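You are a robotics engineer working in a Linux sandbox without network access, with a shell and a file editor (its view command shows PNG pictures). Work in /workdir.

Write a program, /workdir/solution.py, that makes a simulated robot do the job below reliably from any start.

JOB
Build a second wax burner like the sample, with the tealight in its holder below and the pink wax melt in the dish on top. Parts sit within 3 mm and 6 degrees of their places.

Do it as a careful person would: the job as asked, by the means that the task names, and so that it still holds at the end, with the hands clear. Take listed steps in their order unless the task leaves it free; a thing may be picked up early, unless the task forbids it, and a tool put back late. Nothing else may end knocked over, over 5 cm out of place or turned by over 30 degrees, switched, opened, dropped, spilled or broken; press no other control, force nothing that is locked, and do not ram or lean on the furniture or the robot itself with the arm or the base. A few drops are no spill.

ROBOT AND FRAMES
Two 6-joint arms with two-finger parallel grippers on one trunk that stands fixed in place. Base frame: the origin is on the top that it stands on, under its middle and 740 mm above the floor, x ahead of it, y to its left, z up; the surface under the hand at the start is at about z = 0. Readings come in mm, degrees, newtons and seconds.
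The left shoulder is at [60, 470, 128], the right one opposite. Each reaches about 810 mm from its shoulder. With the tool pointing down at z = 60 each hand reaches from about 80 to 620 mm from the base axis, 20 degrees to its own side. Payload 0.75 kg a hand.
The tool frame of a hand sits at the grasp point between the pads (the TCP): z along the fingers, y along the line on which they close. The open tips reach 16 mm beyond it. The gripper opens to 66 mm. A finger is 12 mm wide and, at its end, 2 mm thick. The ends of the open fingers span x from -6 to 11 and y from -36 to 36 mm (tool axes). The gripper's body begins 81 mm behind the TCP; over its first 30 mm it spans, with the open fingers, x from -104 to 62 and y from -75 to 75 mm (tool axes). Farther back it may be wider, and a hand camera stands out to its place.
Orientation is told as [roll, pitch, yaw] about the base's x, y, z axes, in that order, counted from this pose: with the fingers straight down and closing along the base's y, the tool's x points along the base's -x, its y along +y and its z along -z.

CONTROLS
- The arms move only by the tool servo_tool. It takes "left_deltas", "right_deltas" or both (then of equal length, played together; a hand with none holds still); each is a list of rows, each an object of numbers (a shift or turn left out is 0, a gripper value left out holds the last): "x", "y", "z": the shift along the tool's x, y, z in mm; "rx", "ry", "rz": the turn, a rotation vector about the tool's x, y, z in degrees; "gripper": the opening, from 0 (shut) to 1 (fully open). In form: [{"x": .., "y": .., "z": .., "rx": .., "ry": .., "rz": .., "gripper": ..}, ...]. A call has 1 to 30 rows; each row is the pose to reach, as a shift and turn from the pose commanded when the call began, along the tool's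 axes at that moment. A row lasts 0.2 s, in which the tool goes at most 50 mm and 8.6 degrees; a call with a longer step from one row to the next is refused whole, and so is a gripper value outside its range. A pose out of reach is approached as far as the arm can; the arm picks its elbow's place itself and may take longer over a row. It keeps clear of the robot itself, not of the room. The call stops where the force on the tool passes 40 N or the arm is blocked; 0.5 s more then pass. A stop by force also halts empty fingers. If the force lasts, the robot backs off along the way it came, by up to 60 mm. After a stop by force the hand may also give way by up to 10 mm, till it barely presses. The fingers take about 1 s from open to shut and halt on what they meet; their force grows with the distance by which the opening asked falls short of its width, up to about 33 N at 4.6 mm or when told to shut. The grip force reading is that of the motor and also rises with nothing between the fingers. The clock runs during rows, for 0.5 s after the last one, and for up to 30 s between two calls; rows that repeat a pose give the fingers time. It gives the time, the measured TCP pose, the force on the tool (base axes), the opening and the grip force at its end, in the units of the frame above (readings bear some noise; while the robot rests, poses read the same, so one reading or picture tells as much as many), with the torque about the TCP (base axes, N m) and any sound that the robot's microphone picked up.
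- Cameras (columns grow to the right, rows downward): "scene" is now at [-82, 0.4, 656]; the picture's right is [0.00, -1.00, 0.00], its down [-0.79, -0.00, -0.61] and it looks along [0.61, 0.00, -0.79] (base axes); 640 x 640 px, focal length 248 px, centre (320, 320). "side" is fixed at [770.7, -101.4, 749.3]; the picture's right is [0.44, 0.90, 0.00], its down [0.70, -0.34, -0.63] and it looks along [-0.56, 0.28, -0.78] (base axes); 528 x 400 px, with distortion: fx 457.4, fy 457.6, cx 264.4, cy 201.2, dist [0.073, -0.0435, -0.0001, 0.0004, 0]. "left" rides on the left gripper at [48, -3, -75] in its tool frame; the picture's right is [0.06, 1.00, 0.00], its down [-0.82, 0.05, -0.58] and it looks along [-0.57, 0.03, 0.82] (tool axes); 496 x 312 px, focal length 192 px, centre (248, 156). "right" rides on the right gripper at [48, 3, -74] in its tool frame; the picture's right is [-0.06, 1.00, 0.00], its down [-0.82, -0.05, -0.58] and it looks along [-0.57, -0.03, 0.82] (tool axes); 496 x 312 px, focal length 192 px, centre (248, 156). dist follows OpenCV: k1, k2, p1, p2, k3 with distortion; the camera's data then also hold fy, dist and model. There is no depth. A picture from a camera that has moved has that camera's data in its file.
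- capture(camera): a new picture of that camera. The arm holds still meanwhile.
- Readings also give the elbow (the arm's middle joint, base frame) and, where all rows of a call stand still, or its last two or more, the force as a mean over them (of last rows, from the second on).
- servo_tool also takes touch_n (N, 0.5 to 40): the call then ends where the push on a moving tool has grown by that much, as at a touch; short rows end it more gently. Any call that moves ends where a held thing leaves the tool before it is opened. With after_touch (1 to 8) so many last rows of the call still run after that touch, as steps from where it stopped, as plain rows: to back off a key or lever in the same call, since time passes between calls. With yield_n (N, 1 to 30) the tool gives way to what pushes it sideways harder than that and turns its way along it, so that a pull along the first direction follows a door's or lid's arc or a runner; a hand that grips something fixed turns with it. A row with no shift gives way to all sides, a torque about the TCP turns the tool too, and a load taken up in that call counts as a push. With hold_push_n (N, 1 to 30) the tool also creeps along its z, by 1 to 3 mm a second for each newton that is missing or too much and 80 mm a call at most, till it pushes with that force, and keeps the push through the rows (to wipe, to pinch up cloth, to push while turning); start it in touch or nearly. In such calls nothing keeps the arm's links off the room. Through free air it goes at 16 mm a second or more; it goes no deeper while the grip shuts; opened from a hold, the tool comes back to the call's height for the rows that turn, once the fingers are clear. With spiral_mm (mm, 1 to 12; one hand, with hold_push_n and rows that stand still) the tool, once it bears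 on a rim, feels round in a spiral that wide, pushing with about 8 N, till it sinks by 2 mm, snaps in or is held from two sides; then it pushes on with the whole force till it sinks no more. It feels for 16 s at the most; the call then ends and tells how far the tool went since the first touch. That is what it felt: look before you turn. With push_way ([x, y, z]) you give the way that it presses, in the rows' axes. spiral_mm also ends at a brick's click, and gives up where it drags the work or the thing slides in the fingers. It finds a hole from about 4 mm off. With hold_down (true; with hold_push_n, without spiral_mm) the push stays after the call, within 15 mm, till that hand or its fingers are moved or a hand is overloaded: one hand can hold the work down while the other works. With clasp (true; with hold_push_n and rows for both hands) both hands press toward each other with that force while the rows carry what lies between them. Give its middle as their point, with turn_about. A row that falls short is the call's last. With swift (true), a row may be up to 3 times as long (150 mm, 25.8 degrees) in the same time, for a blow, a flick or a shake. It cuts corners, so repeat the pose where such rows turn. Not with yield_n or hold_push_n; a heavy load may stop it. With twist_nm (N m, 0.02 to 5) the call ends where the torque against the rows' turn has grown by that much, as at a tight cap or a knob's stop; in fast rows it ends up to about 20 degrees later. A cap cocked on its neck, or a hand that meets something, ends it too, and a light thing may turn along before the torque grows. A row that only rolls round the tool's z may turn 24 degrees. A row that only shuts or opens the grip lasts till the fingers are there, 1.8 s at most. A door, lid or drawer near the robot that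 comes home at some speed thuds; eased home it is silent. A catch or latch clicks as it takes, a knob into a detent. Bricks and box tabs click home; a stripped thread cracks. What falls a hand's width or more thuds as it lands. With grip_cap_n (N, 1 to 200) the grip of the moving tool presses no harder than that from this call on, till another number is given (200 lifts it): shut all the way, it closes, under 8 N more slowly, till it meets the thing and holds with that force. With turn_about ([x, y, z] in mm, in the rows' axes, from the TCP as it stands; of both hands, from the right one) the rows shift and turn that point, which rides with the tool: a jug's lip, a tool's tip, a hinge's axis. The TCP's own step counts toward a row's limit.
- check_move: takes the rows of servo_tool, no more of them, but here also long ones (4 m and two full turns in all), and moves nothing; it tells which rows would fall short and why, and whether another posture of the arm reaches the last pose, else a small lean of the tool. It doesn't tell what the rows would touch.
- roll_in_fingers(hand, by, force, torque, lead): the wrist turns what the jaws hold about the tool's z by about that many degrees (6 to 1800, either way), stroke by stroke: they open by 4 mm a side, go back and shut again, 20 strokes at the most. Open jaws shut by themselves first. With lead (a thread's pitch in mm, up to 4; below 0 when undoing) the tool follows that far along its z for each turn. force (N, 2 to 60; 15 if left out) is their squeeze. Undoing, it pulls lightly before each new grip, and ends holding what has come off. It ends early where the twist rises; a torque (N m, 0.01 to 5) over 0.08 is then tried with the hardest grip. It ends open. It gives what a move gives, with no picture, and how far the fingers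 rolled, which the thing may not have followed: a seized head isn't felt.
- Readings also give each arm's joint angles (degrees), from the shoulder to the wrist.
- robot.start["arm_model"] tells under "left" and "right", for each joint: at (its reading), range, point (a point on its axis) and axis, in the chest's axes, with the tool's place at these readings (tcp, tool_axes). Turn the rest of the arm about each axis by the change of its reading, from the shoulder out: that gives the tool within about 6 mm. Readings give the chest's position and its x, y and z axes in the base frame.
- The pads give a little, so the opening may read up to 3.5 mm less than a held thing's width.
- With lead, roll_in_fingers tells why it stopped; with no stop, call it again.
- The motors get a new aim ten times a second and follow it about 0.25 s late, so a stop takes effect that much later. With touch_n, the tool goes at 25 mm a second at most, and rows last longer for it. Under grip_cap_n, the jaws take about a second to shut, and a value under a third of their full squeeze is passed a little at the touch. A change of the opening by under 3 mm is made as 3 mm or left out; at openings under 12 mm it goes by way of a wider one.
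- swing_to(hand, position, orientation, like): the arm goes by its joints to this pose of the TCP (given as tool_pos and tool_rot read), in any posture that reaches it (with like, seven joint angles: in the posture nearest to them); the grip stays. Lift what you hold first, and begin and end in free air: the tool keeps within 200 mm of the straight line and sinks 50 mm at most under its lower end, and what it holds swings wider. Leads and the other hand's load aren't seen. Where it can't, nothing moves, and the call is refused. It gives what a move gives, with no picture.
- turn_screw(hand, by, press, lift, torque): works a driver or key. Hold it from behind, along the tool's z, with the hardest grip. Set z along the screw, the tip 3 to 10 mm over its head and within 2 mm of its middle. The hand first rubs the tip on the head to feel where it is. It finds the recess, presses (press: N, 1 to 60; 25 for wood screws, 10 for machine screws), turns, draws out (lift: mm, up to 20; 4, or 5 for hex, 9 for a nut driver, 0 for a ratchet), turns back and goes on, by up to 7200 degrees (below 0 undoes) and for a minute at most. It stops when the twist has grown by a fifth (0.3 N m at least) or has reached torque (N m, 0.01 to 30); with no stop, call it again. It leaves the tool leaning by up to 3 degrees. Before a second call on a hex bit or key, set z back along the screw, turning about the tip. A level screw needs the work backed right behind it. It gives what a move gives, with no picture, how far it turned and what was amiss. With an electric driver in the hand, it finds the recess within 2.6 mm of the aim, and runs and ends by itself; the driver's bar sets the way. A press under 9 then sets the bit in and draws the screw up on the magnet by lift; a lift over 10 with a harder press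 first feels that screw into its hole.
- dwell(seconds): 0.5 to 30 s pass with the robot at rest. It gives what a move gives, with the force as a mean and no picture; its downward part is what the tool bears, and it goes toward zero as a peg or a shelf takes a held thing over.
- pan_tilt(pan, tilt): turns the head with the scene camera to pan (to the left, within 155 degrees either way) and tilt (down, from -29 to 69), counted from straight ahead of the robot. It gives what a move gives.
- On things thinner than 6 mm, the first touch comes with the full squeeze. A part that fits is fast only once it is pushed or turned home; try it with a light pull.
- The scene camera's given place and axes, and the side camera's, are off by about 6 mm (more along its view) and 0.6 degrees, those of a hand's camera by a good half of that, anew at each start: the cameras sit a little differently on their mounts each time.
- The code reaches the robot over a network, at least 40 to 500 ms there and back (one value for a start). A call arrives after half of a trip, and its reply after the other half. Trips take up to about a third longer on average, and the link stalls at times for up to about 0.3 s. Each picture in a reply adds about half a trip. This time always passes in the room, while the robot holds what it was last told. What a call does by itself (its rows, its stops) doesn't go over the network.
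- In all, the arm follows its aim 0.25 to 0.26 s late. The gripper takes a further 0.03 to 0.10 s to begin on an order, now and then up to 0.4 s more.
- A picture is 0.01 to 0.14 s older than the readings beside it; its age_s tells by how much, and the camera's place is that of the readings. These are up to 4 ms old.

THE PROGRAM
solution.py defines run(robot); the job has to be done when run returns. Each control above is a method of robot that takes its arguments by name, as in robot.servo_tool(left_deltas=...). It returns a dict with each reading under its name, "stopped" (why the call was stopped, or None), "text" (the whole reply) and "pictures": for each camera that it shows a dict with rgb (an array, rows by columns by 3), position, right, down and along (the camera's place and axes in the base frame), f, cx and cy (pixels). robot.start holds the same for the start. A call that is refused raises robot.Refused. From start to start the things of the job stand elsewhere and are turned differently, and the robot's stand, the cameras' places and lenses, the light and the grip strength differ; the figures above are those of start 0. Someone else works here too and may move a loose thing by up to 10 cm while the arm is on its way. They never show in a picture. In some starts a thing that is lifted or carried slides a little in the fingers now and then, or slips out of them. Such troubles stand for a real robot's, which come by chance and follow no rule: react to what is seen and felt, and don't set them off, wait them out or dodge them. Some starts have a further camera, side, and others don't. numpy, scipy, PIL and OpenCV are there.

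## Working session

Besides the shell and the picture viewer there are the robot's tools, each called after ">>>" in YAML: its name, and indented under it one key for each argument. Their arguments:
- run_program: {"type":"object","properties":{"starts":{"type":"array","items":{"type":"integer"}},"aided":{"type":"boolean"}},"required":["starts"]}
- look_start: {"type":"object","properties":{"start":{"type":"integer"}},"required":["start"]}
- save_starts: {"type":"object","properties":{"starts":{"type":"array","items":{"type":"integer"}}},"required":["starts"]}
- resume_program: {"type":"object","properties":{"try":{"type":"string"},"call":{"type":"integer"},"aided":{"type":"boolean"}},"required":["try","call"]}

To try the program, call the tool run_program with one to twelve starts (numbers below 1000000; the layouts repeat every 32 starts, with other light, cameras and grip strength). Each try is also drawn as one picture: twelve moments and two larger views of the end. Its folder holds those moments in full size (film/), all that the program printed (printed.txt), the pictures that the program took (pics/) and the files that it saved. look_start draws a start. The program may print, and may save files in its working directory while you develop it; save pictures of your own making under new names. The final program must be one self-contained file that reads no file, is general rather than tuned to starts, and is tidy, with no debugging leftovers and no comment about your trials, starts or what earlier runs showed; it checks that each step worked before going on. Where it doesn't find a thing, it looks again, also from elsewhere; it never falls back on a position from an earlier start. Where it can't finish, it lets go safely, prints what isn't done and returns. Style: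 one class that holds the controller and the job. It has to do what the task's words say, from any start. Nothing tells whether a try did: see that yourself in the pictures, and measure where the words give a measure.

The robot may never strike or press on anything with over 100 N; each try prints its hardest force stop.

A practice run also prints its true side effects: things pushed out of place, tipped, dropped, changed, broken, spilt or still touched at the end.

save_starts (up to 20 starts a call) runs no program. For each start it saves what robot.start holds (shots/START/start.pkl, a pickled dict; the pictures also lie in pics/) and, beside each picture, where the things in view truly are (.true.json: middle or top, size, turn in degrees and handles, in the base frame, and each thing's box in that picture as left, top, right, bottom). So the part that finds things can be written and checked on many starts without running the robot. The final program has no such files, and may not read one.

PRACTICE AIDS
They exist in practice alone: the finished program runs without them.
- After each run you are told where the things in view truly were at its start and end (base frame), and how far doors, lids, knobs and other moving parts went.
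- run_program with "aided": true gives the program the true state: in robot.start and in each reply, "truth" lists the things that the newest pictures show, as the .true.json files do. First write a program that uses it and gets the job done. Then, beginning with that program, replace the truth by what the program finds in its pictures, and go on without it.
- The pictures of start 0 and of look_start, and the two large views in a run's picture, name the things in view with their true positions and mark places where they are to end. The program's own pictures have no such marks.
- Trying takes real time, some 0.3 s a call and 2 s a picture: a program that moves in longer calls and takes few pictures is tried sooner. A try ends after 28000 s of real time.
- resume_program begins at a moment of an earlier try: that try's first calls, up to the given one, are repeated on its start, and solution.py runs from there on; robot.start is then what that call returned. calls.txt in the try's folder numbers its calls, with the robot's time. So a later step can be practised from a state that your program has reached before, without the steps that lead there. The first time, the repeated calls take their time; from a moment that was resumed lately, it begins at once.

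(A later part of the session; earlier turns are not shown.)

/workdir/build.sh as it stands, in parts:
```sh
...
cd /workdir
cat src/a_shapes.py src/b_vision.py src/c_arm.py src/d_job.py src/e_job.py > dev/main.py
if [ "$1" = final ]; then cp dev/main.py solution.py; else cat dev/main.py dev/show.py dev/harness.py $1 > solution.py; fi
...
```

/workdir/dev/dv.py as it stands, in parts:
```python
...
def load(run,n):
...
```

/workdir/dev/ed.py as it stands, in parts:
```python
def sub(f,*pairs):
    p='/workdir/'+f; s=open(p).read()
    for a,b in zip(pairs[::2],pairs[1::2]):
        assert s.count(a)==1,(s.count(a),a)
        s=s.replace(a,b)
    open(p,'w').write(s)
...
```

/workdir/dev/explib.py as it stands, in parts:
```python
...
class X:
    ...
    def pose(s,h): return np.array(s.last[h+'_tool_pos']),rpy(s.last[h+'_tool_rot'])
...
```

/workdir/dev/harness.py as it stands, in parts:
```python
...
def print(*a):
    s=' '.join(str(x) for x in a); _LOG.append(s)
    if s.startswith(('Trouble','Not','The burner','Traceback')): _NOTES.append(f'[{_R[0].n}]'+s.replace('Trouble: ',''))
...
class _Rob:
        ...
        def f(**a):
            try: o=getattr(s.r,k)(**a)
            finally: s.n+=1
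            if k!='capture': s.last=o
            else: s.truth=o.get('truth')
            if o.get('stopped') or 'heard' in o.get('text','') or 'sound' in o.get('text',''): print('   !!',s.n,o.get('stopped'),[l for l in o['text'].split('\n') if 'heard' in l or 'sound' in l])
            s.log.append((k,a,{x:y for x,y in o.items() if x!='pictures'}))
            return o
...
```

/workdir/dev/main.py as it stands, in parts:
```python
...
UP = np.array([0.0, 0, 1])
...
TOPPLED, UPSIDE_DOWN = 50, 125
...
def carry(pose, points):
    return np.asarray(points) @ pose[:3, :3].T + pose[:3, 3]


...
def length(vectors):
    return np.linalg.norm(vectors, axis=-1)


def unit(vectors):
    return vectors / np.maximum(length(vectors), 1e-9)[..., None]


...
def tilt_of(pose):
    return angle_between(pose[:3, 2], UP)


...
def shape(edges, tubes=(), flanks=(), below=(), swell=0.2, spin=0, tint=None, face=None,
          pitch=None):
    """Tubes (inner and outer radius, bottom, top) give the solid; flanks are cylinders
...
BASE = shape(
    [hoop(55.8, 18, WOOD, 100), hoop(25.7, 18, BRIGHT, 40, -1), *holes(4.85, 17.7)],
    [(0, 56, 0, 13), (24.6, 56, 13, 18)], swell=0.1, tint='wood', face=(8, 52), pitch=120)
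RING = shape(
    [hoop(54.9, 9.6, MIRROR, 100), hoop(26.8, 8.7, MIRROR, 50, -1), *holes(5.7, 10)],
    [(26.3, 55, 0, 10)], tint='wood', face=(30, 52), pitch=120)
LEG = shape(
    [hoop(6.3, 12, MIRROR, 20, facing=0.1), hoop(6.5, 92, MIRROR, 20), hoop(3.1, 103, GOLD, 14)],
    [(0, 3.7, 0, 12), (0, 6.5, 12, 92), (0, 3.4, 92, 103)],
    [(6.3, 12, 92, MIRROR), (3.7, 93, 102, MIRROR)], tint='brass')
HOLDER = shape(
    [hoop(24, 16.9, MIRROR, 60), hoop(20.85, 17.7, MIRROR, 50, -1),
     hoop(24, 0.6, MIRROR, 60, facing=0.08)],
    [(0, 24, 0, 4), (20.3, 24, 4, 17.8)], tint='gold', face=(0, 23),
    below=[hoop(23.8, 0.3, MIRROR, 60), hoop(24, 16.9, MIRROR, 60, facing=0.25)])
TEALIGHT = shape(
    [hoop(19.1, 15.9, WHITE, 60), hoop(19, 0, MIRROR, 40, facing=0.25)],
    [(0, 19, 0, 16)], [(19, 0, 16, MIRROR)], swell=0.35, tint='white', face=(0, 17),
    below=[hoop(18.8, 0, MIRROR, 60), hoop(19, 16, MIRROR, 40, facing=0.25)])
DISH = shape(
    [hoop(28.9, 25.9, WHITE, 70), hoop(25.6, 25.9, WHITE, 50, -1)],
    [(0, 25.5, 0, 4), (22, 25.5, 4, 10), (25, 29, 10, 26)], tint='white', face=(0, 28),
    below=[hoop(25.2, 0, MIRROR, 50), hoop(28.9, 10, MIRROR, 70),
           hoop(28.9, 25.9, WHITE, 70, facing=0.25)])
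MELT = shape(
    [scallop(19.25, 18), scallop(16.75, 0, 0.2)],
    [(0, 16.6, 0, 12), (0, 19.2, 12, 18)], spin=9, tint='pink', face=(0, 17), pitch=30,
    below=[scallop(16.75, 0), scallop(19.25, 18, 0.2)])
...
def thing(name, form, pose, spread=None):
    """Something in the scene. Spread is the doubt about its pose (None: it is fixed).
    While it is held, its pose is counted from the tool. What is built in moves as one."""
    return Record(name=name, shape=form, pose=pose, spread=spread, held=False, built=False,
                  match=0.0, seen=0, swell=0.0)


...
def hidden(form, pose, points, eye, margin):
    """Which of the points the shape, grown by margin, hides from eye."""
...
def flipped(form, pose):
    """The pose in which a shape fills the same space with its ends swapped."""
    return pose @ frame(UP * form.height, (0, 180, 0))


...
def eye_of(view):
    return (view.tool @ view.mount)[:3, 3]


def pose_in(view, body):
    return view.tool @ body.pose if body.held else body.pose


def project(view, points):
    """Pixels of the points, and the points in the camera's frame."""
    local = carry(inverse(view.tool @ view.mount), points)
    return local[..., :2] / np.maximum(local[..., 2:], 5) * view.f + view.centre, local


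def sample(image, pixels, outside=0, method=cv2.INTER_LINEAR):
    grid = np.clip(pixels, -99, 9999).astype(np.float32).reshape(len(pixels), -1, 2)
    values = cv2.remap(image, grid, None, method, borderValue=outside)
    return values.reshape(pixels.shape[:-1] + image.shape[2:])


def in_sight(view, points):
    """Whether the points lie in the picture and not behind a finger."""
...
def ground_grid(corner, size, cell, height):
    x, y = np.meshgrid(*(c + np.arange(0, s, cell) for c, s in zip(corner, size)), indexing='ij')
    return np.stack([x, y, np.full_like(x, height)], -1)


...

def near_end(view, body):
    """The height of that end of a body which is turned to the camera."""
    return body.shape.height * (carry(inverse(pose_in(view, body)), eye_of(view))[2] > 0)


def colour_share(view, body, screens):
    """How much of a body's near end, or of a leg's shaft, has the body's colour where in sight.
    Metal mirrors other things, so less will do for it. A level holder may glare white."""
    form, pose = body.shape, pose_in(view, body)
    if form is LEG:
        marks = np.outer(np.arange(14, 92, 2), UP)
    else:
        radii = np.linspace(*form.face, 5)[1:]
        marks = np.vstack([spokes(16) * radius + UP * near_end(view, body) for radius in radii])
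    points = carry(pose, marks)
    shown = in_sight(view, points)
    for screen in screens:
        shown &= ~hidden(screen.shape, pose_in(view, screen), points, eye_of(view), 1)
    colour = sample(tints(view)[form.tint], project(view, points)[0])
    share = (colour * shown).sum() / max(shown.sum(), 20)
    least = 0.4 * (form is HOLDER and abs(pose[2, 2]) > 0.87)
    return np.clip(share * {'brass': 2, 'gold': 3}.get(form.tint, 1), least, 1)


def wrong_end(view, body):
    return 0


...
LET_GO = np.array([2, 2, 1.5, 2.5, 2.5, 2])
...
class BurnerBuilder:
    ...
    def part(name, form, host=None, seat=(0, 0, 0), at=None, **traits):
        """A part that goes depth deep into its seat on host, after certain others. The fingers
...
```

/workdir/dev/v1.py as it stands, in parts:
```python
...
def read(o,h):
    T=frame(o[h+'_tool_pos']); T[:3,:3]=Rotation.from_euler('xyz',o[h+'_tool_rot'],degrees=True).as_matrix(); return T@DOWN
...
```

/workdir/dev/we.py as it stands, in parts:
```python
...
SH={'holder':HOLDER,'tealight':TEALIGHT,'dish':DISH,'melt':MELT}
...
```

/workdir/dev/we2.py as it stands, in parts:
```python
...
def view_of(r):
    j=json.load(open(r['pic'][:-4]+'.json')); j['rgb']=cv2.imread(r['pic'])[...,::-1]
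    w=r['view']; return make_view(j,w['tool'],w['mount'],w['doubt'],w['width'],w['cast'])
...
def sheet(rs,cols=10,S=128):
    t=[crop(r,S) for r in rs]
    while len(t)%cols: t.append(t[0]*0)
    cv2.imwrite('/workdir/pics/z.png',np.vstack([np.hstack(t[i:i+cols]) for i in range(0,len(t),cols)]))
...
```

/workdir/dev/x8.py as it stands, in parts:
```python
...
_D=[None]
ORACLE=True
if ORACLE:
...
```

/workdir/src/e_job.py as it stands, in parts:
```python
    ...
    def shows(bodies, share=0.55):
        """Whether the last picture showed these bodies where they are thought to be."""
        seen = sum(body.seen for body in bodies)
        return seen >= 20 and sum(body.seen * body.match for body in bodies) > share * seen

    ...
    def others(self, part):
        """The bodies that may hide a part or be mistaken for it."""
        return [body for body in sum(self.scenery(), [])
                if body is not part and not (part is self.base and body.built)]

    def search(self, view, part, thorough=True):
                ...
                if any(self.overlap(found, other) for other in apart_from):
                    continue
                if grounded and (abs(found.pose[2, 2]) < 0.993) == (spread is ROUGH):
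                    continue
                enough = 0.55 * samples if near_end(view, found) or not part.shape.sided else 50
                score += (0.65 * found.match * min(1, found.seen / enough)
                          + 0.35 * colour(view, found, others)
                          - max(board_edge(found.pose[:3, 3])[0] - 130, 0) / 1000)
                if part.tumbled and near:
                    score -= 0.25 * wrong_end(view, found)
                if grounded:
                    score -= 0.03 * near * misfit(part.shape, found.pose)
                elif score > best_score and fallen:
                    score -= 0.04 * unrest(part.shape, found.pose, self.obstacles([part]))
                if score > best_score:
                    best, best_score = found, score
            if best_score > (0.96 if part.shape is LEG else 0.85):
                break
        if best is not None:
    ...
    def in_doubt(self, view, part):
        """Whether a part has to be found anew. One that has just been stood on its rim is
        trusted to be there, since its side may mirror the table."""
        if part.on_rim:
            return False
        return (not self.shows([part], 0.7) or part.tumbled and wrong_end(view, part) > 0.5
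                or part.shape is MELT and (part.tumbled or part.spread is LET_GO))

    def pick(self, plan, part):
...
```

View /workdir/pics/z.png

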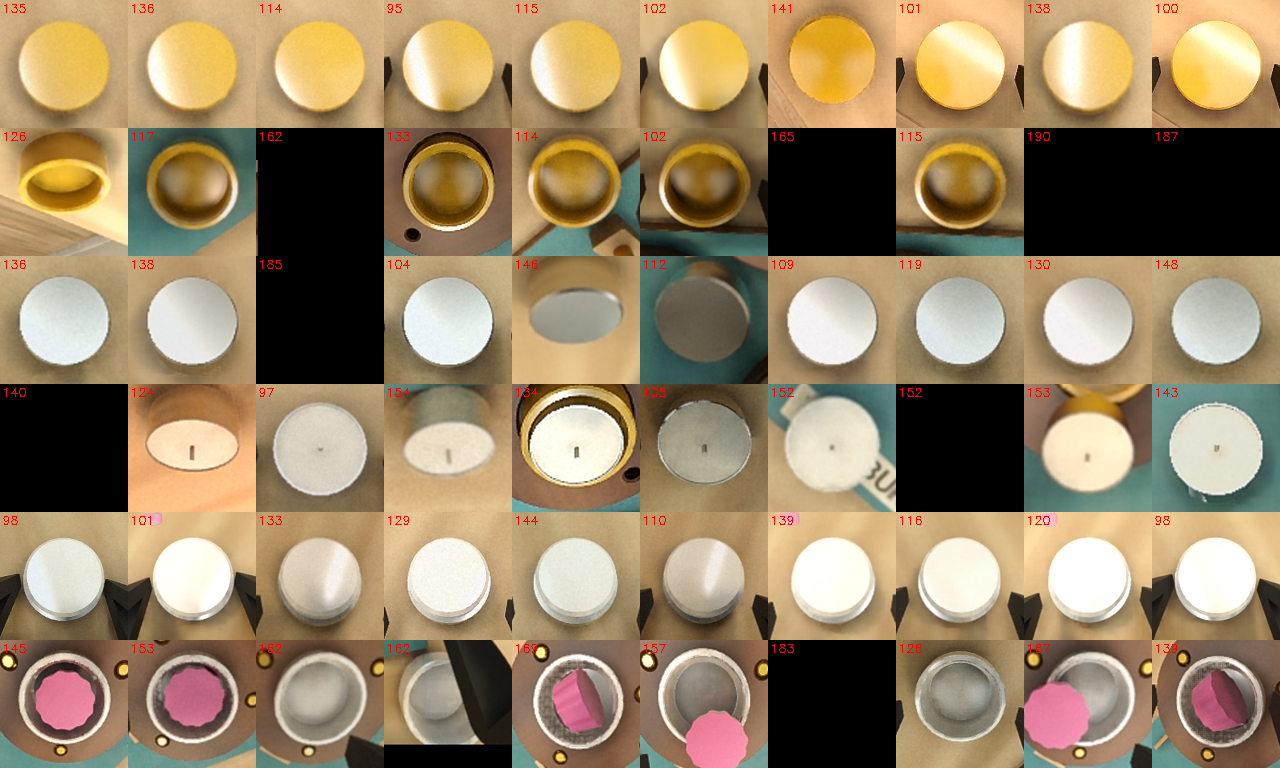

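```bash
cd /workdir/dev; cat > we3.py <<'E'
from we2 import *
def feats(r):
    v=view_of(r); f=SH[r['name']]; pose=r['pose']
    if pose[2,2]<0: pose=flipped(f,pose)
    eye=eye_of(v); c=carry(pose,UP*f.height)
    face=(eye-c)@pose[:3,2]/length(eye-c)
    scale=v.f/length(eye-c)
    red=np.log(v.rgb[...,0]+20)
    out=dict(face=face,scale=scale)
    FORM={'leg':LEG,'ring':RING,'base':BASE,'holder':HOLDER,'tealight':TEALIGHT,'dish':DISH,'melt':MELT}
    for tag,mar in (('a',4),('b',6)):
        R=f.radius-mar
        g=ground_grid((-R,-R),(2*R,2*R),0.7,f.height).reshape(-1,3); g=g[length(g[:,:2])<R]
        pts=carry(pose,g); shown=in_sight(v,pts)
        for a,b,h in r['others']:
            if a.split()[0] in FORM and not (a=='holder' and r['name']=='tealight'): shown&=~hidden(FORM[a.split()[0]],v.tool@b if h else b,pts,eye,1)
        out['shown'+tag]=shown.mean()
        px=project(v,pts)[0]
        for k,(s1,s2) in {'1':(0.8,1.6),'2':(1.0,2.5)}.items():
            d=cv2.GaussianBlur(red,(0,0),s2)-cv2.GaussianBlur(red,(0,0),s1)
            out['dog'+k+tag]=(sample(d,px)*shown).max()
        sm=cv2.GaussianBlur(red,(0,0),0.8)
        for k in (7,13):
            d=cv2.morphologyEx(sm,cv2.MORPH_BLACKHAT,np.ones((k,k)))
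            out[f'bh{k}{tag}']=(sample(d,px)*shown).max()
    return out
def go(r):
    try: return feats(r)
    except Exception as e: return None
if __name__=='__main__':
    c=[r for r in res if r['dist']<260]
    with Pool(2) as p: F=p.map(go,c,50)
    pickle.dump([(r,f) for r,f in zip(c,F) if f],open('we3.pkl','wb'))
E
time python we3.py; cat > we4.py <<'E'
from we2 import *
D=pickle.load(open('we3.pkl','rb'))
np.set_printoptions(precision=3)
for name in ('holder','tealight','dish'):
    for key in [k for k in D[0][1] if k[:2] in('do','bh')]:
        s=''
        for inv in (True,False):
            x=np.array([f[key] for r,f in D if r['name']==name and r['inv']==inv and f['showna']>0.9 and f['face']>0.6 and r['dist']<170])
            s+=f" {'inv' if inv else 'up'} n={len(x)} {np.quantile(x,[.5,.9,1] if inv else [0,.01,.05,.5])}"
        print(name,key,s)
E
python we4.py
```

```text
holder dog1a  inv n=99 [0.007 0.01  0.115] up n=243 [0.038 0.041 0.048 0.083]
holder dog2a  inv n=99 [0.008 0.014 0.186] up n=243 [0.064 0.069 0.081 0.132]
holder bh7a  inv n=99 [0.016 0.022 0.433] up n=243 [0.148 0.162 0.181 0.271]
holder bh13a  inv n=99 [0.022 0.036 0.532] up n=243 [0.304 0.332 0.358 0.49 ]
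holder dog1b  inv n=99 [0.006 0.01  0.031] up n=243 [0.02  0.038 0.04  0.064]
holder dog2b  inv n=99 [0.008 0.011 0.069] up n=243 [0.021 0.066 0.071 0.11 ]
holder bh7b  inv n=99 [0.016 0.021 0.218] up n=243 [0.062 0.152 0.173 0.257]
holder bh13b  inv n=99 [0.02 0.03 0.26] up n=243 [0.071 0.314 0.349 0.481]
tealight dog1a  inv n=54 [0.005 0.01  0.053] up n=207 [0.013 0.069 0.095 0.154]
tealight dog2a  inv n=54 [0.006 0.013 0.062] up n=207 [0.018 0.092 0.13  0.21 ]
tealight bh7a  inv n=54 [0.011 0.023 0.054] up n=207 [0.039 0.167 0.232 0.369]
tealight bh13a  inv n=54 [0.024 0.046 0.065] up n=207 [0.055 0.196 0.248 0.394]
tealight dog1b  inv n=54 [0.005 0.01  0.043] up n=207 [0.013 0.071 0.097 0.159]
tealight dog2b  inv n=54 [0.006 0.013 0.054] up n=207 [0.017 0.095 0.128 0.211]
tealight bh7b  inv n=54 [0.01  0.023 0.026] up n=207 [0.038 0.17  0.227 0.369]
tealight bh13b  inv n=54 [0.019 0.036 0.066] up n=207 [0.054 0.188 0.248 0.396]
dish dog1a  inv n=15 [0.057 0.067 0.075] up n=170 [0.039 0.042 0.055 0.106]
dish dog2a  inv n=15 [0.079 0.108 0.117] up n=170 [0.053 0.057 0.078 0.155]
dish bh7a  inv n=15 [0.19  0.279 0.312] up n=170 [0.106 0.117 0.148 0.269]
dish bh13a  inv n=15 [0.246 0.305 0.322] up n=170 [0.159 0.163 0.214 0.459]
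dish dog1b  inv n=15 [0.01  0.023 0.033] up n=170 [0.026 0.034 0.045 0.083]
dish dog2b  inv n=15 [0.01  0.026 0.044] up n=170 [0.039 0.052 0.07  0.129]
dish bh7b  inv n=15 [0.037 0.085 0.102] up n=170 [0.095 0.11  0.13  0.257]
dish bh13b  inv n=15 [0.068 0.104 0.141] up n=170 [0.152 0.159 0.217 0.447]
real	0m34.982s
user	1m3.551s
sys	0m3.566s
```

```bash
cd /workdir/dev; cat > we4.py <<'E'
from we2 import *
D=pickle.load(open('we3.pkl','rb'))
rs=[]
for name in ('holder','tealight','dish'):
    for inv in (True,False):
        c=[(f['bh13b'],i) for i,(r,f) in enumerate(D) if r['name']==name and r['inv']==inv and f['showna']>0.9 and f['face']>0.45 and r['dist']<260]
        c.sort(reverse=inv)
        for x,i in c[:10]:
            r=D[i][0]; r['note']=f"{x:.2f} {D[i][1]['face']:.2f}"; rs.append(r)
        print(name,inv,[(D[i][0]['run'],D[i][0]['n']) for x,i in c[:3]])
sheet(rs)
E
python we4.py
```

```text
holder True [('050_start233', 31), ('050_start233', 39), ('050_start233', 36)]
holder False [('046_start22', 160), ('046_start1', 245), ('047_start2', 148)]
tealight True [('047_start4', 198), ('047_start4', 234), ('047_start4', 82)]
tealight False [('046_start22', 160), ('046_start1', 245), ('048_start27', 203)]
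dish True [('055_start0', 321), ('055_start12', 346), ('055_start12', 350)]
dish False [('055_start9', 240), ('055_start21', 235), ('055_start21', 231)]
```

View /workdir/pics/z.png

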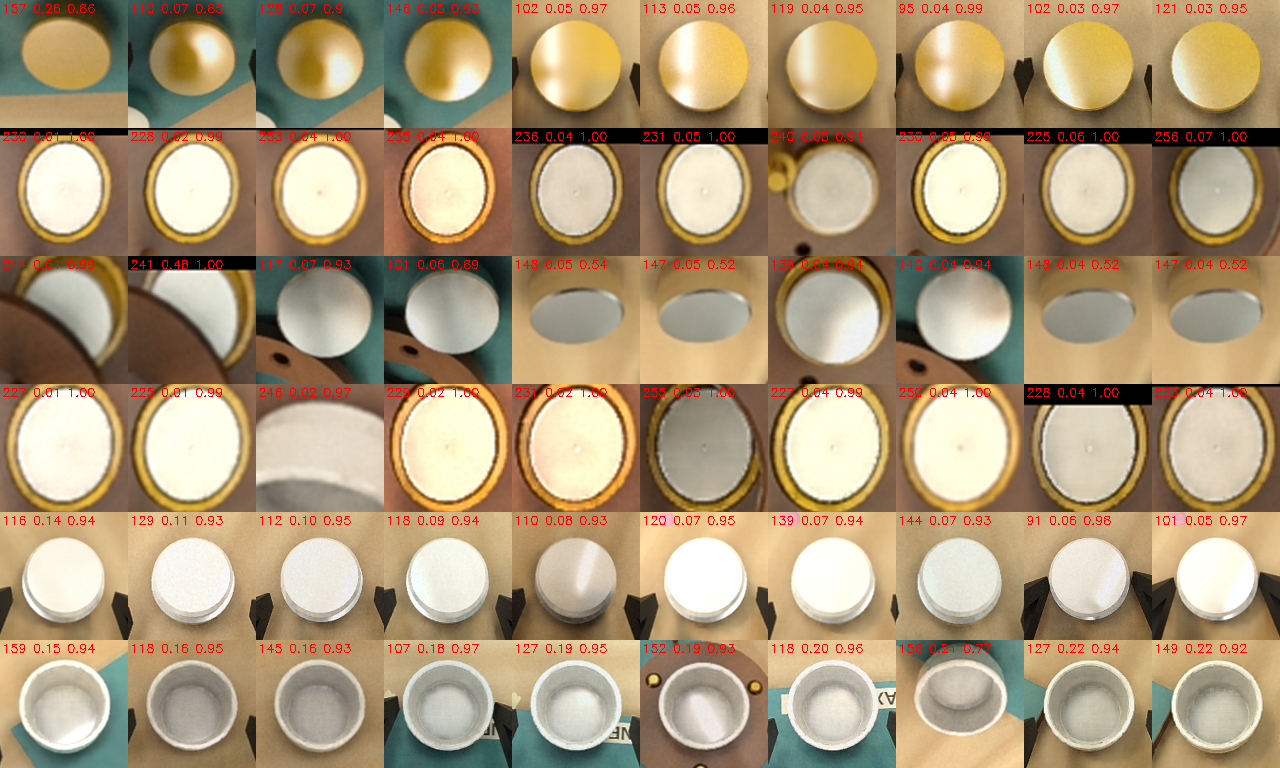

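```bash
cd /workdir/dev; python - <<'E'
s=open('we3.py').read()
s=s.replace("for tag,mar in (('a',4),('b',6)):\n        R=f.radius-mar","for tag,mar in (('a',4.5),('b',6)):\n        R=f.tubes[0][1]-mar")
s=s.replace("for k,(s1,s2) in {'1':(0.8,1.6),'2':(1.0,2.5)}.items():","for k,(s1,s2) in {}.items():").replace("for k in (7,13):","for k in (13,19,27):")
s=s.replace("r['dist']<260]","r['dist']<200 and not (r['name']=='holder' and any(a=='tealight' and length((b-r['pose'])[:2,3])<20 for a,b,h in r['others']))]")
open('we3.py','w').write(s)
E
python we3.py; cat > we5.py <<'E'
from we2 import *
D=pickle.load(open('we3.pkl','rb'))
np.set_printoptions(precision=3)
for name in ('holder','tealight','dish'):
    for key in [k for k in D[0][1] if k[:2] in('do','bh')]:
        s=''
        for inv in (True,False):
            x=np.sort([f[key] for r,f in D if r['name']==name and r['inv']==inv and f['showna']>0.9 and f['face']>0.5 and r['dist']<185])
            s+=f" {'inv' if inv else 'up'} n={len(x)} {x[-4:] if inv else x[:6]} med {np.median(x):.3f}"
        print(name,key,s)
E
python we5.py
```

```text
holder bh13a  inv n=99 [0.059 0.07  0.071 0.472] med 0.022 up n=255 [0.287 0.313 0.313 0.32  0.325 0.325] med 0.488
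holder bh19a  inv n=99 [0.1   0.103 0.113 0.506] med 0.024 up n=255 [0.397 0.413 0.419 0.42  0.431 0.433] med 0.618
holder bh27a  inv n=99 [0.134 0.142 0.152 0.549] med 0.029 up n=255 [0.462 0.466 0.468 0.472 0.489 0.504] med 0.691
holder bh13b  inv n=99 [0.054 0.07  0.072 0.26 ] med 0.020 up n=255 [0.261 0.281 0.296 0.301 0.308 0.312] med 0.478
holder bh19b  inv n=99 [0.1   0.103 0.114 0.285] med 0.024 up n=255 [0.398 0.398 0.41  0.413 0.415 0.42 ] med 0.616
holder bh27b  inv n=99 [0.134 0.142 0.153 0.329] med 0.026 up n=255 [0.466 0.468 0.469 0.471 0.472 0.489] med 0.686
tealight bh13a  inv n=61 [0.054 0.056 0.058 0.067] med 0.023 up n=217 [0.054 0.143 0.176 0.208 0.216 0.227] med 0.396
tealight bh19a  inv n=61 [0.14  0.146 0.147 0.155] med 0.042 up n=217 [0.055 0.161 0.176 0.219 0.219 0.227] med 0.414
tealight bh27a  inv n=61 [0.176 0.177 0.19  0.207] med 0.056 up n=217 [0.056 0.168 0.176 0.223 0.226 0.227] med 0.419
tealight bh13b  inv n=61 [0.047 0.048 0.055 0.066] med 0.020 up n=217 [0.054 0.148 0.186 0.209 0.226 0.233] med 0.400
tealight bh19b  inv n=61 [0.089 0.089 0.094 0.095] med 0.028 up n=217 [0.054 0.166 0.186 0.219 0.226 0.237] med 0.410
tealight bh27b  inv n=61 [0.151 0.153 0.154 0.159] med 0.042 up n=217 [0.057 0.173 0.186 0.226 0.227 0.237] med 0.416
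dish bh13a  inv n=15 [0.027 0.029 0.044 0.063] med 0.022 up n=184 [0.152 0.158 0.162 0.181 0.189 0.192] med 0.379
dish bh19a  inv n=15 [0.032 0.034 0.074 0.086] med 0.026 up n=184 [0.205 0.208 0.221 0.236 0.244 0.245] med 0.473
dish bh27a  inv n=15 [0.036 0.04  0.11  0.122] med 0.030 up n=184 [0.26  0.296 0.31  0.351 0.353 0.354] med 0.596
dish bh13b  inv n=15 [0.029 0.03  0.044 0.058] med 0.022 up n=184 [0.152 0.157 0.157 0.16  0.168 0.173] med 0.340
dish bh19b  inv n=15 [0.032 0.034 0.073 0.075] med 0.025 up n=184 [0.196 0.206 0.208 0.22  0.228 0.238] med 0.407
dish bh27b  inv n=15 [0.035 0.037 0.111 0.122] med 0.029 up n=184 [0.259 0.283 0.296 0.307 0.312 0.352] med 0.539
```

```bash
cd /workdir; python - <<'E'
import sys; sys.path.insert(0,'dev')
from ed import *
sub('src/b_vision.py','''def wrong_end(view, body):
    return 0
''','''def wrong_end(view, body, screens):
    """Whether a close view shows the other end of a body than its pose says. The top has a
    hollow or a wick, which shows dark, and the bottom is plain. Both the melt's ends are plain."""
    pose, end, reach = pose_in(view, body), near_end(view, body), body.shape.tubes[0][1] - 6
    marks = ground_grid((-reach, -reach), (2 * reach, 2 * reach), 0.7, end).reshape(-1, 3)
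    points = carry(pose, marks[length(marks[:, :2]) < reach])
    to_eye = eye_of(view) - points.mean(0)
    if (body.shape is MELT or length(to_eye) > 200 or abs(unit(to_eye) @ pose[:3, 2]) < 0.5
            or unhidden(view, points, screens).mean() < 0.95):
        return False
    red = cv2.GaussianBlur(np.log(view.rgb[..., 0] + 20), (0, 0), 0.8)
    dark = cv2.morphologyEx(red, cv2.MORPH_BLACKHAT, np.ones((13, 13)))
    return (sample(dark, project(view, points)[0]).max() > 0.105) != (end > 0)
''','''    shown = in_sight(view, points)
    for screen in screens:
        shown &= ~hidden(screen.shape, pose_in(view, screen), points, eye_of(view), 1)
    colour =''','''    shown = unhidden(view, points, screens)
    colour =''','''def near_end(view, body):''','''def unhidden(view, points, screens):
    shown = in_sight(view, points)
    for screen in screens:
        shown &= ~hidden(screen.shape, pose_in(view, screen), points, eye_of(view), 1)
    return shown


def near_end(view, body):''')
sub('src/d_job.py','zzzz','zzzz') if 0 else None
sub('src/e_job.py','''                if part.tumbled and near:
                    score -= 0.25 * wrong_end(view, found)
''','''                if part.tumbled:
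                    score -= (0.25 * wrong_end(view, found, others)
                              + 0.05 * (tilt_of(found.pose) > UPSIDE_DOWN))
''','''        """Whether a part has to be found anew. One that has just been stood on its rim is
        trusted to be there, since its side may mirror the table."""
        if part.on_rim:
            return False
        return (not self.shows([part], 0.7) or part.tumbled and wrong_end(view, part) > 0.5
                or part.shape is MELT and (part.tumbled or part.spread is LET_GO))
''','''        """Whether a part has to be found anew. Of one that has just been stood on its rim
        little needs to show, since its side may mirror the table."""
        if part.on_rim:
            return not self.shows([part], 0.15)
        return (not self.shows([part], 0.7)
                or part.tumbled and wrong_end(view, part, self.others(part))
                or part.shape is MELT and (part.tumbled or part.spread is LET_GO))
''')
E
sed -i 's/^ORACLE=True/ORACLE=False/' dev/x8.py; ./build.sh dev/x8.py; awk 'length>100' dev/main.py
cd dev; cat > we6.py <<'E'
from we2 import *
FORM={'leg':LEG,'ring':RING,'base':BASE,'holder':HOLDER,'tealight':TEALIGHT,'dish':DISH,'melt':MELT}
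def go(r):
    v=view_of(r); f=SH[r['name']]; S=[]
    for a,b,h in r['others']:
        if a.split()[0] in FORM: t=thing(a,FORM[a.split()[0]],b); t.held=h; S.append(t)
    up=r['pose'] if r['pose'][2,2]>0 else flipped(f,r['pose'])
    return [bool(wrong_end(v,thing('',f,p),S)) for p in (up,flipped(f,up))]
if __name__=='__main__':
    import collections
    c=[r for r in res if r['dist']<215]
    with Pool(2) as p: F=p.map(go,c,50)
    for k,n in sorted(collections.Counter((r['name'],'inv' if r['inv'] else 'up',tuple(f)) for r,f in zip(c,F)).items()): print(k,n)
    bad=[r for r,f in zip(c,F) if f[int(r['inv'])]]
    print([(r['run'],r['n'],r['name']) for r in bad]); bad and sheet(bad[:40])
E
python we6.py
```

```text
2060 solution.py
('dish', 'inv', (True, False)) 15
('dish', 'up', (False, False)) 267
('dish', 'up', (False, True)) 189
('holder', 'inv', (False, False)) 1
('holder', 'inv', (False, True)) 1
('holder', 'inv', (True, False)) 98
('holder', 'up', (False, False)) 615
('holder', 'up', (False, True)) 268
('holder', 'up', (True, False)) 1
('tealight', 'inv', (False, False)) 16
('tealight', 'inv', (True, False)) 61
('tealight', 'up', (False, False)) 397
('tealight', 'up', (False, True)) 239
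('tealight', 'up', (True, False)) 1
[('048_start4', 102, 'holder'), ('048_start4', 102, 'tealight'), ('050_start233', 31, 'holder')]
```

>>> run_program:
  starts: [1,6,13,17,19,26]
  aided: true

```text
start 1: the program ran to its end; ended at 1029 s after 466 calls; force stops 0; side effects: none; picture: runs/056_start1/film.png
truly, at the start (base frame, mm): burner base middle [365.0, 172.0, 18.0], turned 81.0 degrees; brass leg middle [455.0, 270.0, 65.0], turned 81.0 degrees; brass leg middle [406.0, 278.0, 65.0], turned 81.0 degrees; brass leg middle [356.0, 287.0, 65.0], turned 81.0 degrees; tealight holder middle [454.0, 98.0, 18.0], turned 81.0 degrees; white tealight middle [451.0, -109.0, 21.0], turned -117.0 degrees; burner ring middle [345.0, 31.0, 23.0], turned 81.0 degrees; melt dish middle [270.0, -105.0, 22.0], turned -86.0 degrees; pink wax melt middle [388.0, -103.0, 18.0], turned -123.0 degrees; sample burner middle [399.0, 397.0, 70.0], turned 81.0 degrees; teal kit board middle [402.0, 166.0, 15.0], turned 81.0 degrees
truly, at the end (base frame, mm): burner base middle [365.0, 171.0, 18.0], turned 81.0 degrees; brass leg middle [392.0, 204.0, 67.0], turned 95.0 degrees; brass leg middle [380.0, 132.0, 67.0], turned 66.0 degrees; brass leg middle [324.0, 178.0, 67.0], turned 56.0 degrees; tealight holder middle [364.0, 171.0, 31.0], turned -125.0 degrees; white tealight middle [364.0, 171.0, 38.0], turned 103.0 degrees; burner ring middle [365.0, 171.0, 112.0], turned 81.0 degrees; melt dish middle [365.0, 171.0, 118.0], turned -81.0 degrees; pink wax melt middle [187.0, -23.0, 9.0], turned 45.0 degrees; purple t-shirt middle [334.0, -502.0, 33.0], its own corners (two of the hem, then the upper outer ends) [[361.0, -458.0, 35.0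], [370.0, -481.0, 1.0], [328.0, -542.0, 1.0], [310.0, -385.0, 11.0]], the middle of its top edge [272.0, -495.0, 2.0], 18% lying open; sample burner middle [399.0, 397.0, 70.0], turned 81.0 degrees; red tape gun middle [196.0, 729.0, 29.0], turned 100.0 degrees; teal kit board middle [402.0, 166.0, 15.0], turned 81.0 degrees
[25]INJECT holder | [30]holder slipped | 180/180 | 0/0 | [130]INJECT tealight | [135]tealight slipped | 0/180 | [141]tealight lies otherwise | 0/0 | [218]leg 1 slipped | [339]INJECT dish | [344]dish slipped | 180/180 | [376]dish lies otherwise | [402]melt lies otherwise | [417]INJECT melt | [422]melt slipped | 180/180 | [432]melt lies otherwise | [438]melt lies otherwise | 180/180 | [448]melt lies otherwise | [454]melt lies otherwise | 180/180 | [464]melt lies otherwise | [466]Not done: melt calls 466 time 1028.9 cpu 160

start 6: the program ran to its end; ended at 976 s after 446 calls; force stops 0; side effects: none; picture: runs/056_start6/film.png
truly, at the start (base frame, mm): burner base middle [357.0, 162.0, 18.0], turned 89.0 degrees; brass leg middle [432.0, 273.0, 65.0], turned 89.0 degrees; brass leg middle [382.0, 274.0, 65.0], turned 89.0 degrees; brass leg middle [332.0, 274.0, 65.0], turned 89.0 degrees; tealight holder middle [485.0, 3.0, 18.0], turned 89.0 degrees; white tealight middle [246.0, -85.0, 12.0], turned -40.0 degrees; burner ring middle [358.0, 20.0, 23.0], turned 89.0 degrees; melt dish middle [492.0, -70.0, 22.0], turned 84.0 degrees; pink wax melt middle [407.0, -120.0, 18.0], turned 28.0 degrees; sample burner middle [358.0, 390.0, 70.0], turned 89.0 degrees; teal kit board middle [395.0, 161.0, 15.0], turned 89.0 degrees
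truly, at the end (base frame, mm): burner base middle [357.0, 162.0, 18.0], turned 89.0 degrees; brass leg middle [379.0, 198.0, 67.0], turned 59.0 degrees; brass leg middle [378.0, 125.0, 67.0], turned 74.0 degrees; brass leg middle [315.0, 162.0, 67.0], turned 74.0 degrees; tealight holder middle [357.0, 162.0, 31.0], turned 161.0 degrees; white tealight middle [356.0, 162.0, 38.0], turned 8.0 degrees; burner ring middle [357.0, 161.0, 112.0], turned 89.0 degrees; melt dish middle [357.0, 161.0, 118.0], turned -44.0 degrees; pink wax melt middle [358.0, 162.0, 118.0], turned -151.0 degrees; sample burner middle [358.0, 390.0, 70.0], turned 89.0 degrees; purple t-shirt middle [334.0, -502.0, 33.0], its own corners (two of the hem, then the upper outer ends) [[361.0, -458.0, 35.0], [370.0, -481.0, 1.0], [328.0, -542.0, 1.0], [310.0, -385.0, 11.0]], the middle of its top edge [272.0, -495.0, 2.0], 18% lying open; teal kit board middle [395.0, 161.0, 15.0], turned 89.0 degrees; red tape gun middle [196.0, 729.0, 29.0], turned 100.0 degrees
[30]INJECT holder | [35]holder slipped | 180/180 | 0/0 | [131]INJECT tealight | [136]tealight slipped | 0/180 | [143]tealight lies otherwise | 0/0 | [319]INJECT dish | [324]dish slipped | 180/180 | [364]fingers missed dish | 0/0 | [404]INJECT melt | [409]melt slipped | 0/0 | [446]The burner is built. calls 446 time 975.6 cpu 132

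start 13: the program ran to its end; ended at 761 s after 397 calls; force stops 0; side effects: none; picture: runs/056_start13/film.png
truly, at the start (base frame, mm): burner base middle [379.0, 155.0, 18.0], turned 91.0 degrees; brass leg middle [449.0, 268.0, 65.0], turned 91.0 degrees; brass leg middle [399.0, 267.0, 65.0], turned 91.0 degrees; brass leg middle [349.0, 266.0, 65.0], turned 91.0 degrees; tealight holder middle [254.0, 316.0, 9.0], turned -44.0 degrees; white tealight middle [489.0, 38.0, 21.0], turned -75.0 degrees; burner ring middle [385.0, 13.0, 23.0], turned 91.0 degrees; melt dish middle [490.0, -140.0, 22.0], turned -144.0 degrees; pink wax melt middle [525.0, -50.0, 18.0], turned 86.0 degrees; sample burner middle [372.0, 383.0, 70.0], turned 91.0 degrees; teal kit board middle [417.0, 156.0, 15.0], turned 91.0 degrees
truly, at the end (base frame, mm): burner base middle [379.0, 154.0, 18.0], turned 91.0 degrees; brass leg middle [399.0, 191.0, 67.0], turned 61.0 degrees; brass leg middle [401.0, 118.0, 67.0], turned 76.0 degrees; brass leg middle [337.0, 153.0, 67.0], turned 77.0 degrees; tealight holder middle [378.0, 154.0, 31.0], turned 166.0 degrees; white tealight middle [378.0, 154.0, 38.0], turned 35.0 degrees; burner ring middle [379.0, 154.0, 112.0], turned 91.0 degrees; melt dish middle [379.0, 155.0, 118.0], turned 118.0 degrees; pink wax melt middle [378.0, 155.0, 118.0], turned 61.0 degrees; sample burner middle [372.0, 383.0, 70.0], turned 91.0 degrees; purple t-shirt middle [334.0, -502.0, 33.0], its own corners (two of the hem, then the upper outer ends) [[361.0, -458.0, 35.0], [370.0, -481.0, 1.0], [328.0, -542.0, 1.0], [310.0, -385.0, 11.0]], the middle of its top edge [272.0, -495.0, 2.0], 18% lying open; red tape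 gun middle [196.0, 729.0, 29.0], turned 100.0 degrees; teal kit board middle [417.0, 156.0, 15.0], turned 91.0 degrees
[25]INJECT holder | [30]holder slipped | 13/15 | [72]INJECT tealight | [77]tealight slipped | 0/180 | [83]tealight lies otherwise | 0/0 | [281]INJECT dish | [286]dish slipped | 180/180 | [321]dish lies otherwise | [362]INJECT melt | [367]melt slipped | 0/0 | [397]The burner is built. calls 397 time 760.9 cpu 105

start 17: the program ran to its end; ended at 999 s after 525 calls; force stops 0; side effects: none; picture: runs/056_start17/film.png
truly, at the start (base frame, mm): burner base middle [375.0, 152.0, 18.0], turned 86.0 degrees; brass leg middle [455.0, 259.0, 65.0], turned 86.0 degrees; brass leg middle [405.0, 262.0, 65.0], turned 86.0 degrees; brass leg middle [355.0, 265.0, 65.0], turned 86.0 degrees; tealight holder middle [471.0, 87.0, 18.0], turned 86.0 degrees; white tealight middle [470.0, 5.0, 21.0], turned 86.0 degrees; burner ring middle [369.0, 10.0, 23.0], turned 86.0 degrees; melt dish middle [348.0, -152.0, 21.0], turned 53.0 degrees; pink wax melt middle [492.0, -70.0, 18.0], turned 150.0 degrees; sample burner middle [387.0, 379.0, 70.0], turned 86.0 degrees; teal kit board middle [413.0, 149.0, 15.0], turned 86.0 degrees
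truly, at the end (base frame, mm): burner base middle [375.0, 151.0, 18.0], turned 86.0 degrees; brass leg middle [399.0, 186.0, 67.0], turned 56.0 degrees; brass leg middle [394.0, 114.0, 67.0], turned 71.0 degrees; brass leg middle [333.0, 154.0, 67.0], turned 71.0 degrees; tealight holder middle [375.0, 151.0, 31.0], turned -140.0 degrees; white tealight middle [375.0, 152.0, 38.0], turned -153.0 degrees; burner ring middle [375.0, 151.0, 112.0], turned 86.0 degrees; melt dish middle [375.0, 150.0, 118.0], turned -171.0 degrees; pink wax melt middle [374.0, 150.0, 118.0], turned -34.0 degrees; purple t-shirt middle [334.0, -502.0, 33.0], its own corners (two of the hem, then the upper outer ends) [[361.0, -458.0, 35.0], [370.0, -481.0, 1.0], [328.0, -542.0, 1.0], [310.0, -385.0, 11.0]], the middle of its top edge [272.0, -495.0, 2.0], 18% lying open; sample burner middle [387.0, 379.0, 70.0], turned 86.0 degrees; red tape gun middle [196.0, 729.0, 29.0], turned 100.0 degrees; teal kit board middle [413.0, 149.0, 15.0], turned 86.0 degrees
[25]INJECT holder | [30]holder slipped | 180/180 | 0/0 | [118]INJECT tealight | [123]tealight slipped | 0/180 | [129]tealight lies otherwise | 0/0 | [349]INJECT dish | [354]dish slipped | 180/180 | [360]dish lies otherwise | [385]dish lies otherwise | [430]INJECT melt | [435]melt slipped | 180/180 | [475]melt lies otherwise | 0/0 | [525]The burner is built. calls 525 time 999.2 cpu 151

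start 19: the program ran to its end; ended at 253 s after 144 calls; force stops 0; side effects: none; picture: runs/056_start19/film.png
truly, at the start (base frame, mm): burner base middle [214.0, 110.0, 18.0], turned -91.0 degrees; brass leg middle [140.0, -2.0, 65.0], turned -91.0 degrees; brass leg middle [190.0, -2.0, 65.0], turned -91.0 degrees; brass leg middle [240.0, -3.0, 65.0], turned -91.0 degrees; tealight holder middle [36.0, -95.0, 9.0], turned -112.0 degrees; white tealight middle [79.0, 284.0, 21.0], turned -119.0 degrees; burner ring middle [212.0, 252.0, 23.0], turned -91.0 degrees; melt dish middle [259.0, 378.0, 22.0], turned -109.0 degrees; pink wax melt middle [184.0, 379.0, 18.0], turned 56.0 degrees; red tape gun middle [354.0, -479.0, 29.0], turned -80.0 degrees; brown shipping carton left top flap middle [220.0, -610.0, 9.0], turned to 0.0 degrees (shut 90.0, open 0.0); brown shipping carton front top flap middle [224.0, -645.0, 2.0], turned to 0.0 degrees (shut 90.0, open 0.0); brown shipping carton left wall middle [130.0, -610.0, 9.0], turned to 2.0 degrees (shut 90.0, open 0.0); carton leaflet middle [619.0, -730.0, 133.0], turned -90.0 degrees; tealight box middle [350.0, -820.0, 18.0], turned -87.0 degrees; sample burner middle [214.0, -118.0, 70.0], turned -91.0 degrees
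truly, at the end (base frame, mm): burner base middle [214.0, 110.0, 18.0], turned -91.0 degrees; brass leg middle [192.0, 74.0, 67.0], turned -75.0 degrees; brass leg middle [194.0, 147.0, 67.0], turned -106.0 degrees; brass leg middle [256.0, 109.0, 67.0], turned -61.0 degrees; tealight holder middle [37.0, -95.0, 9.0], turned -112.0 degrees; white tealight middle [79.0, 284.0, 21.0], turned -119.0 degrees; burner ring middle [212.0, 252.0, 23.0], turned -91.0 degrees; melt dish middle [259.0, 378.0, 22.0], turned -109.0 degrees; pink wax melt middle [184.0, 379.0, 18.0], turned 56.0 degrees; red tape gun middle [354.0, -479.0, 29.0], turned -80.0 degrees; brown shipping carton left top flap middle [220.0, -610.0, 9.0], turned to 0.0 degrees (shut 90.0, open 0.0); brown shipping carton front top flap middle [224.0, -645.0, 2.0], turned to 0.0 degrees (shut 90.0, open 0.0); brown shipping carton left wall middle [130.0, -610.0, 9.0], turned to 2.0 degrees (shut 90.0, open 0.0); carton leaflet middle [619.0, -730.0, 133.0], turned -90.0 degrees; purple t-shirt middle [215.0, 752.0, 33.0], its own corners (two of the hem, then the upper outer ends) [[189.0, 708.0, 35.0], [180.0, 731.0, 1.0], [222.0, 792.0, 1.0], [240.0, 635.0, 11.0]], the middle of its top edge [278.0, 745.0, 2.0], 18% lying open; tealight box middle [350.0, -820.0, 18.0], turned -87.0 degrees
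truly, parts that move: brown shipping carton left top flap turns from 90 (shut) to 0 (open) degrees: 0 at the start, 0 to 0 on the way, 0 at the end; brown shipping carton front top flap turns from 90 (shut) to 0 (open) degrees: 0 at the start, 0 to 0 on the way, 0 at the end; brown shipping carton left wall turns from 90 (shut) to 0 (open) degrees: 2 at the start, 2 to 2 on the way, 2 at the end; brown shipping carton left bottom flap turns from 90 (shut) to 0 (open) degrees: 0 at the start, 0 to 0 on the way, 0 at the end
 not get where it was sent | [45]right arm was stopped: it did not get where it was sent | [46]right arm was stopped: it did not get where it was sent | [47]right arm was stopped: it did not get where it was sent | [48]right arm was stopped: it did not get where it was sent | [49]right arm was stopped: it did not get where it was sent | [50]right arm was stopped: it did not get where it was sent | [51]right arm was stopped: it did not get where it was sent | [52]right arm was stopped: it did not get where it was sent | [53]right arm was stopped: it did not get where it was sent | [54]right arm was stopped: it did not get where it was sent | [61]right arm was stopped: it did not get where it was sent | [144]Not done: holder, tealight, ring, dish, melt calls 144 time 252.7 cpu 25

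start 26: the program ran to its end; ended at 534 s after 272 calls; force stops 1, the hardest at 40 N; side effects: none; picture: runs/056_start26/film.png
truly, at the start (base frame, mm): burner base middle [339.0, 199.0, 18.0], turned 87.0 degrees; brass leg middle [417.0, 307.0, 65.0], turned 87.0 degrees; brass leg middle [368.0, 310.0, 65.0], turned 87.0 degrees; brass leg middle [318.0, 312.0, 65.0], turned 87.0 degrees; tealight holder middle [446.0, 183.0, 18.0], turned 179.0 degrees; white tealight middle [433.0, 10.0, 21.0], turned 103.0 degrees; burner ring middle [334.0, 57.0, 23.0], turned 87.0 degrees; melt dish middle [264.0, -83.0, 22.0], turned -16.0 degrees; pink wax melt middle [450.0, -86.0, 18.0], turned -120.0 degrees; teal kit board middle [377.0, 197.0, 15.0], turned 87.0 degrees; sample burner middle [349.0, 427.0, 70.0], turned 87.0 degrees
truly, at the end (base frame, mm): burner base middle [339.0, 199.0, 18.0], turned 87.0 degrees; brass leg middle [361.0, 234.0, 67.0], turned 41.0 degrees; brass leg middle [357.0, 162.0, 67.0], turned 57.0 degrees; brass leg middle [297.0, 201.0, 67.0], turned 73.0 degrees; tealight holder middle [339.0, 199.0, 31.0], turned -96.0 degrees; white tealight middle [227.0, 236.0, 12.0], turned 169.0 degrees; burner ring middle [334.0, 57.0, 23.0], turned 87.0 degrees; melt dish middle [264.0, -83.0, 22.0], turned -16.0 degrees; pink wax melt middle [450.0, -86.0, 18.0], turned -120.0 degrees; sample burner middle [349.0, 427.0, 70.0], turned 87.0 degrees; purple t-shirt middle [334.0, -502.0, 33.0], its own corners (two of the hem, then the upper outer ends) [[361.0, -458.0, 35.0], [370.0, -481.0, 1.0], [328.0, -542.0, 1.0], [310.0, -385.0, 11.0]], the middle of its top edge [272.0, -495.0, 2.0], 18%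 lying open; teal kit board middle [377.0, 197.0, 15.0], turned 87.0 degrees; red tape gun middle [196.0, 729.0, 29.0], turned 100.0 degrees
[25]INJECT holder | [30]holder slipped | 180/180 | 0/0 | [113]INJECT tealight | [118]tealight slipped | 0/180 | [124]tealight lies otherwise | [136]tealight slipped | 0/180 | [169]tealight is not where it was | 77/180 | 99/180 | [183]fingers missed tealight | 74/180 | [200]tealight lies otherwise | [272]Not done: tealight, ring, dish, melt calls 272 time 533.6 cpu 93
```

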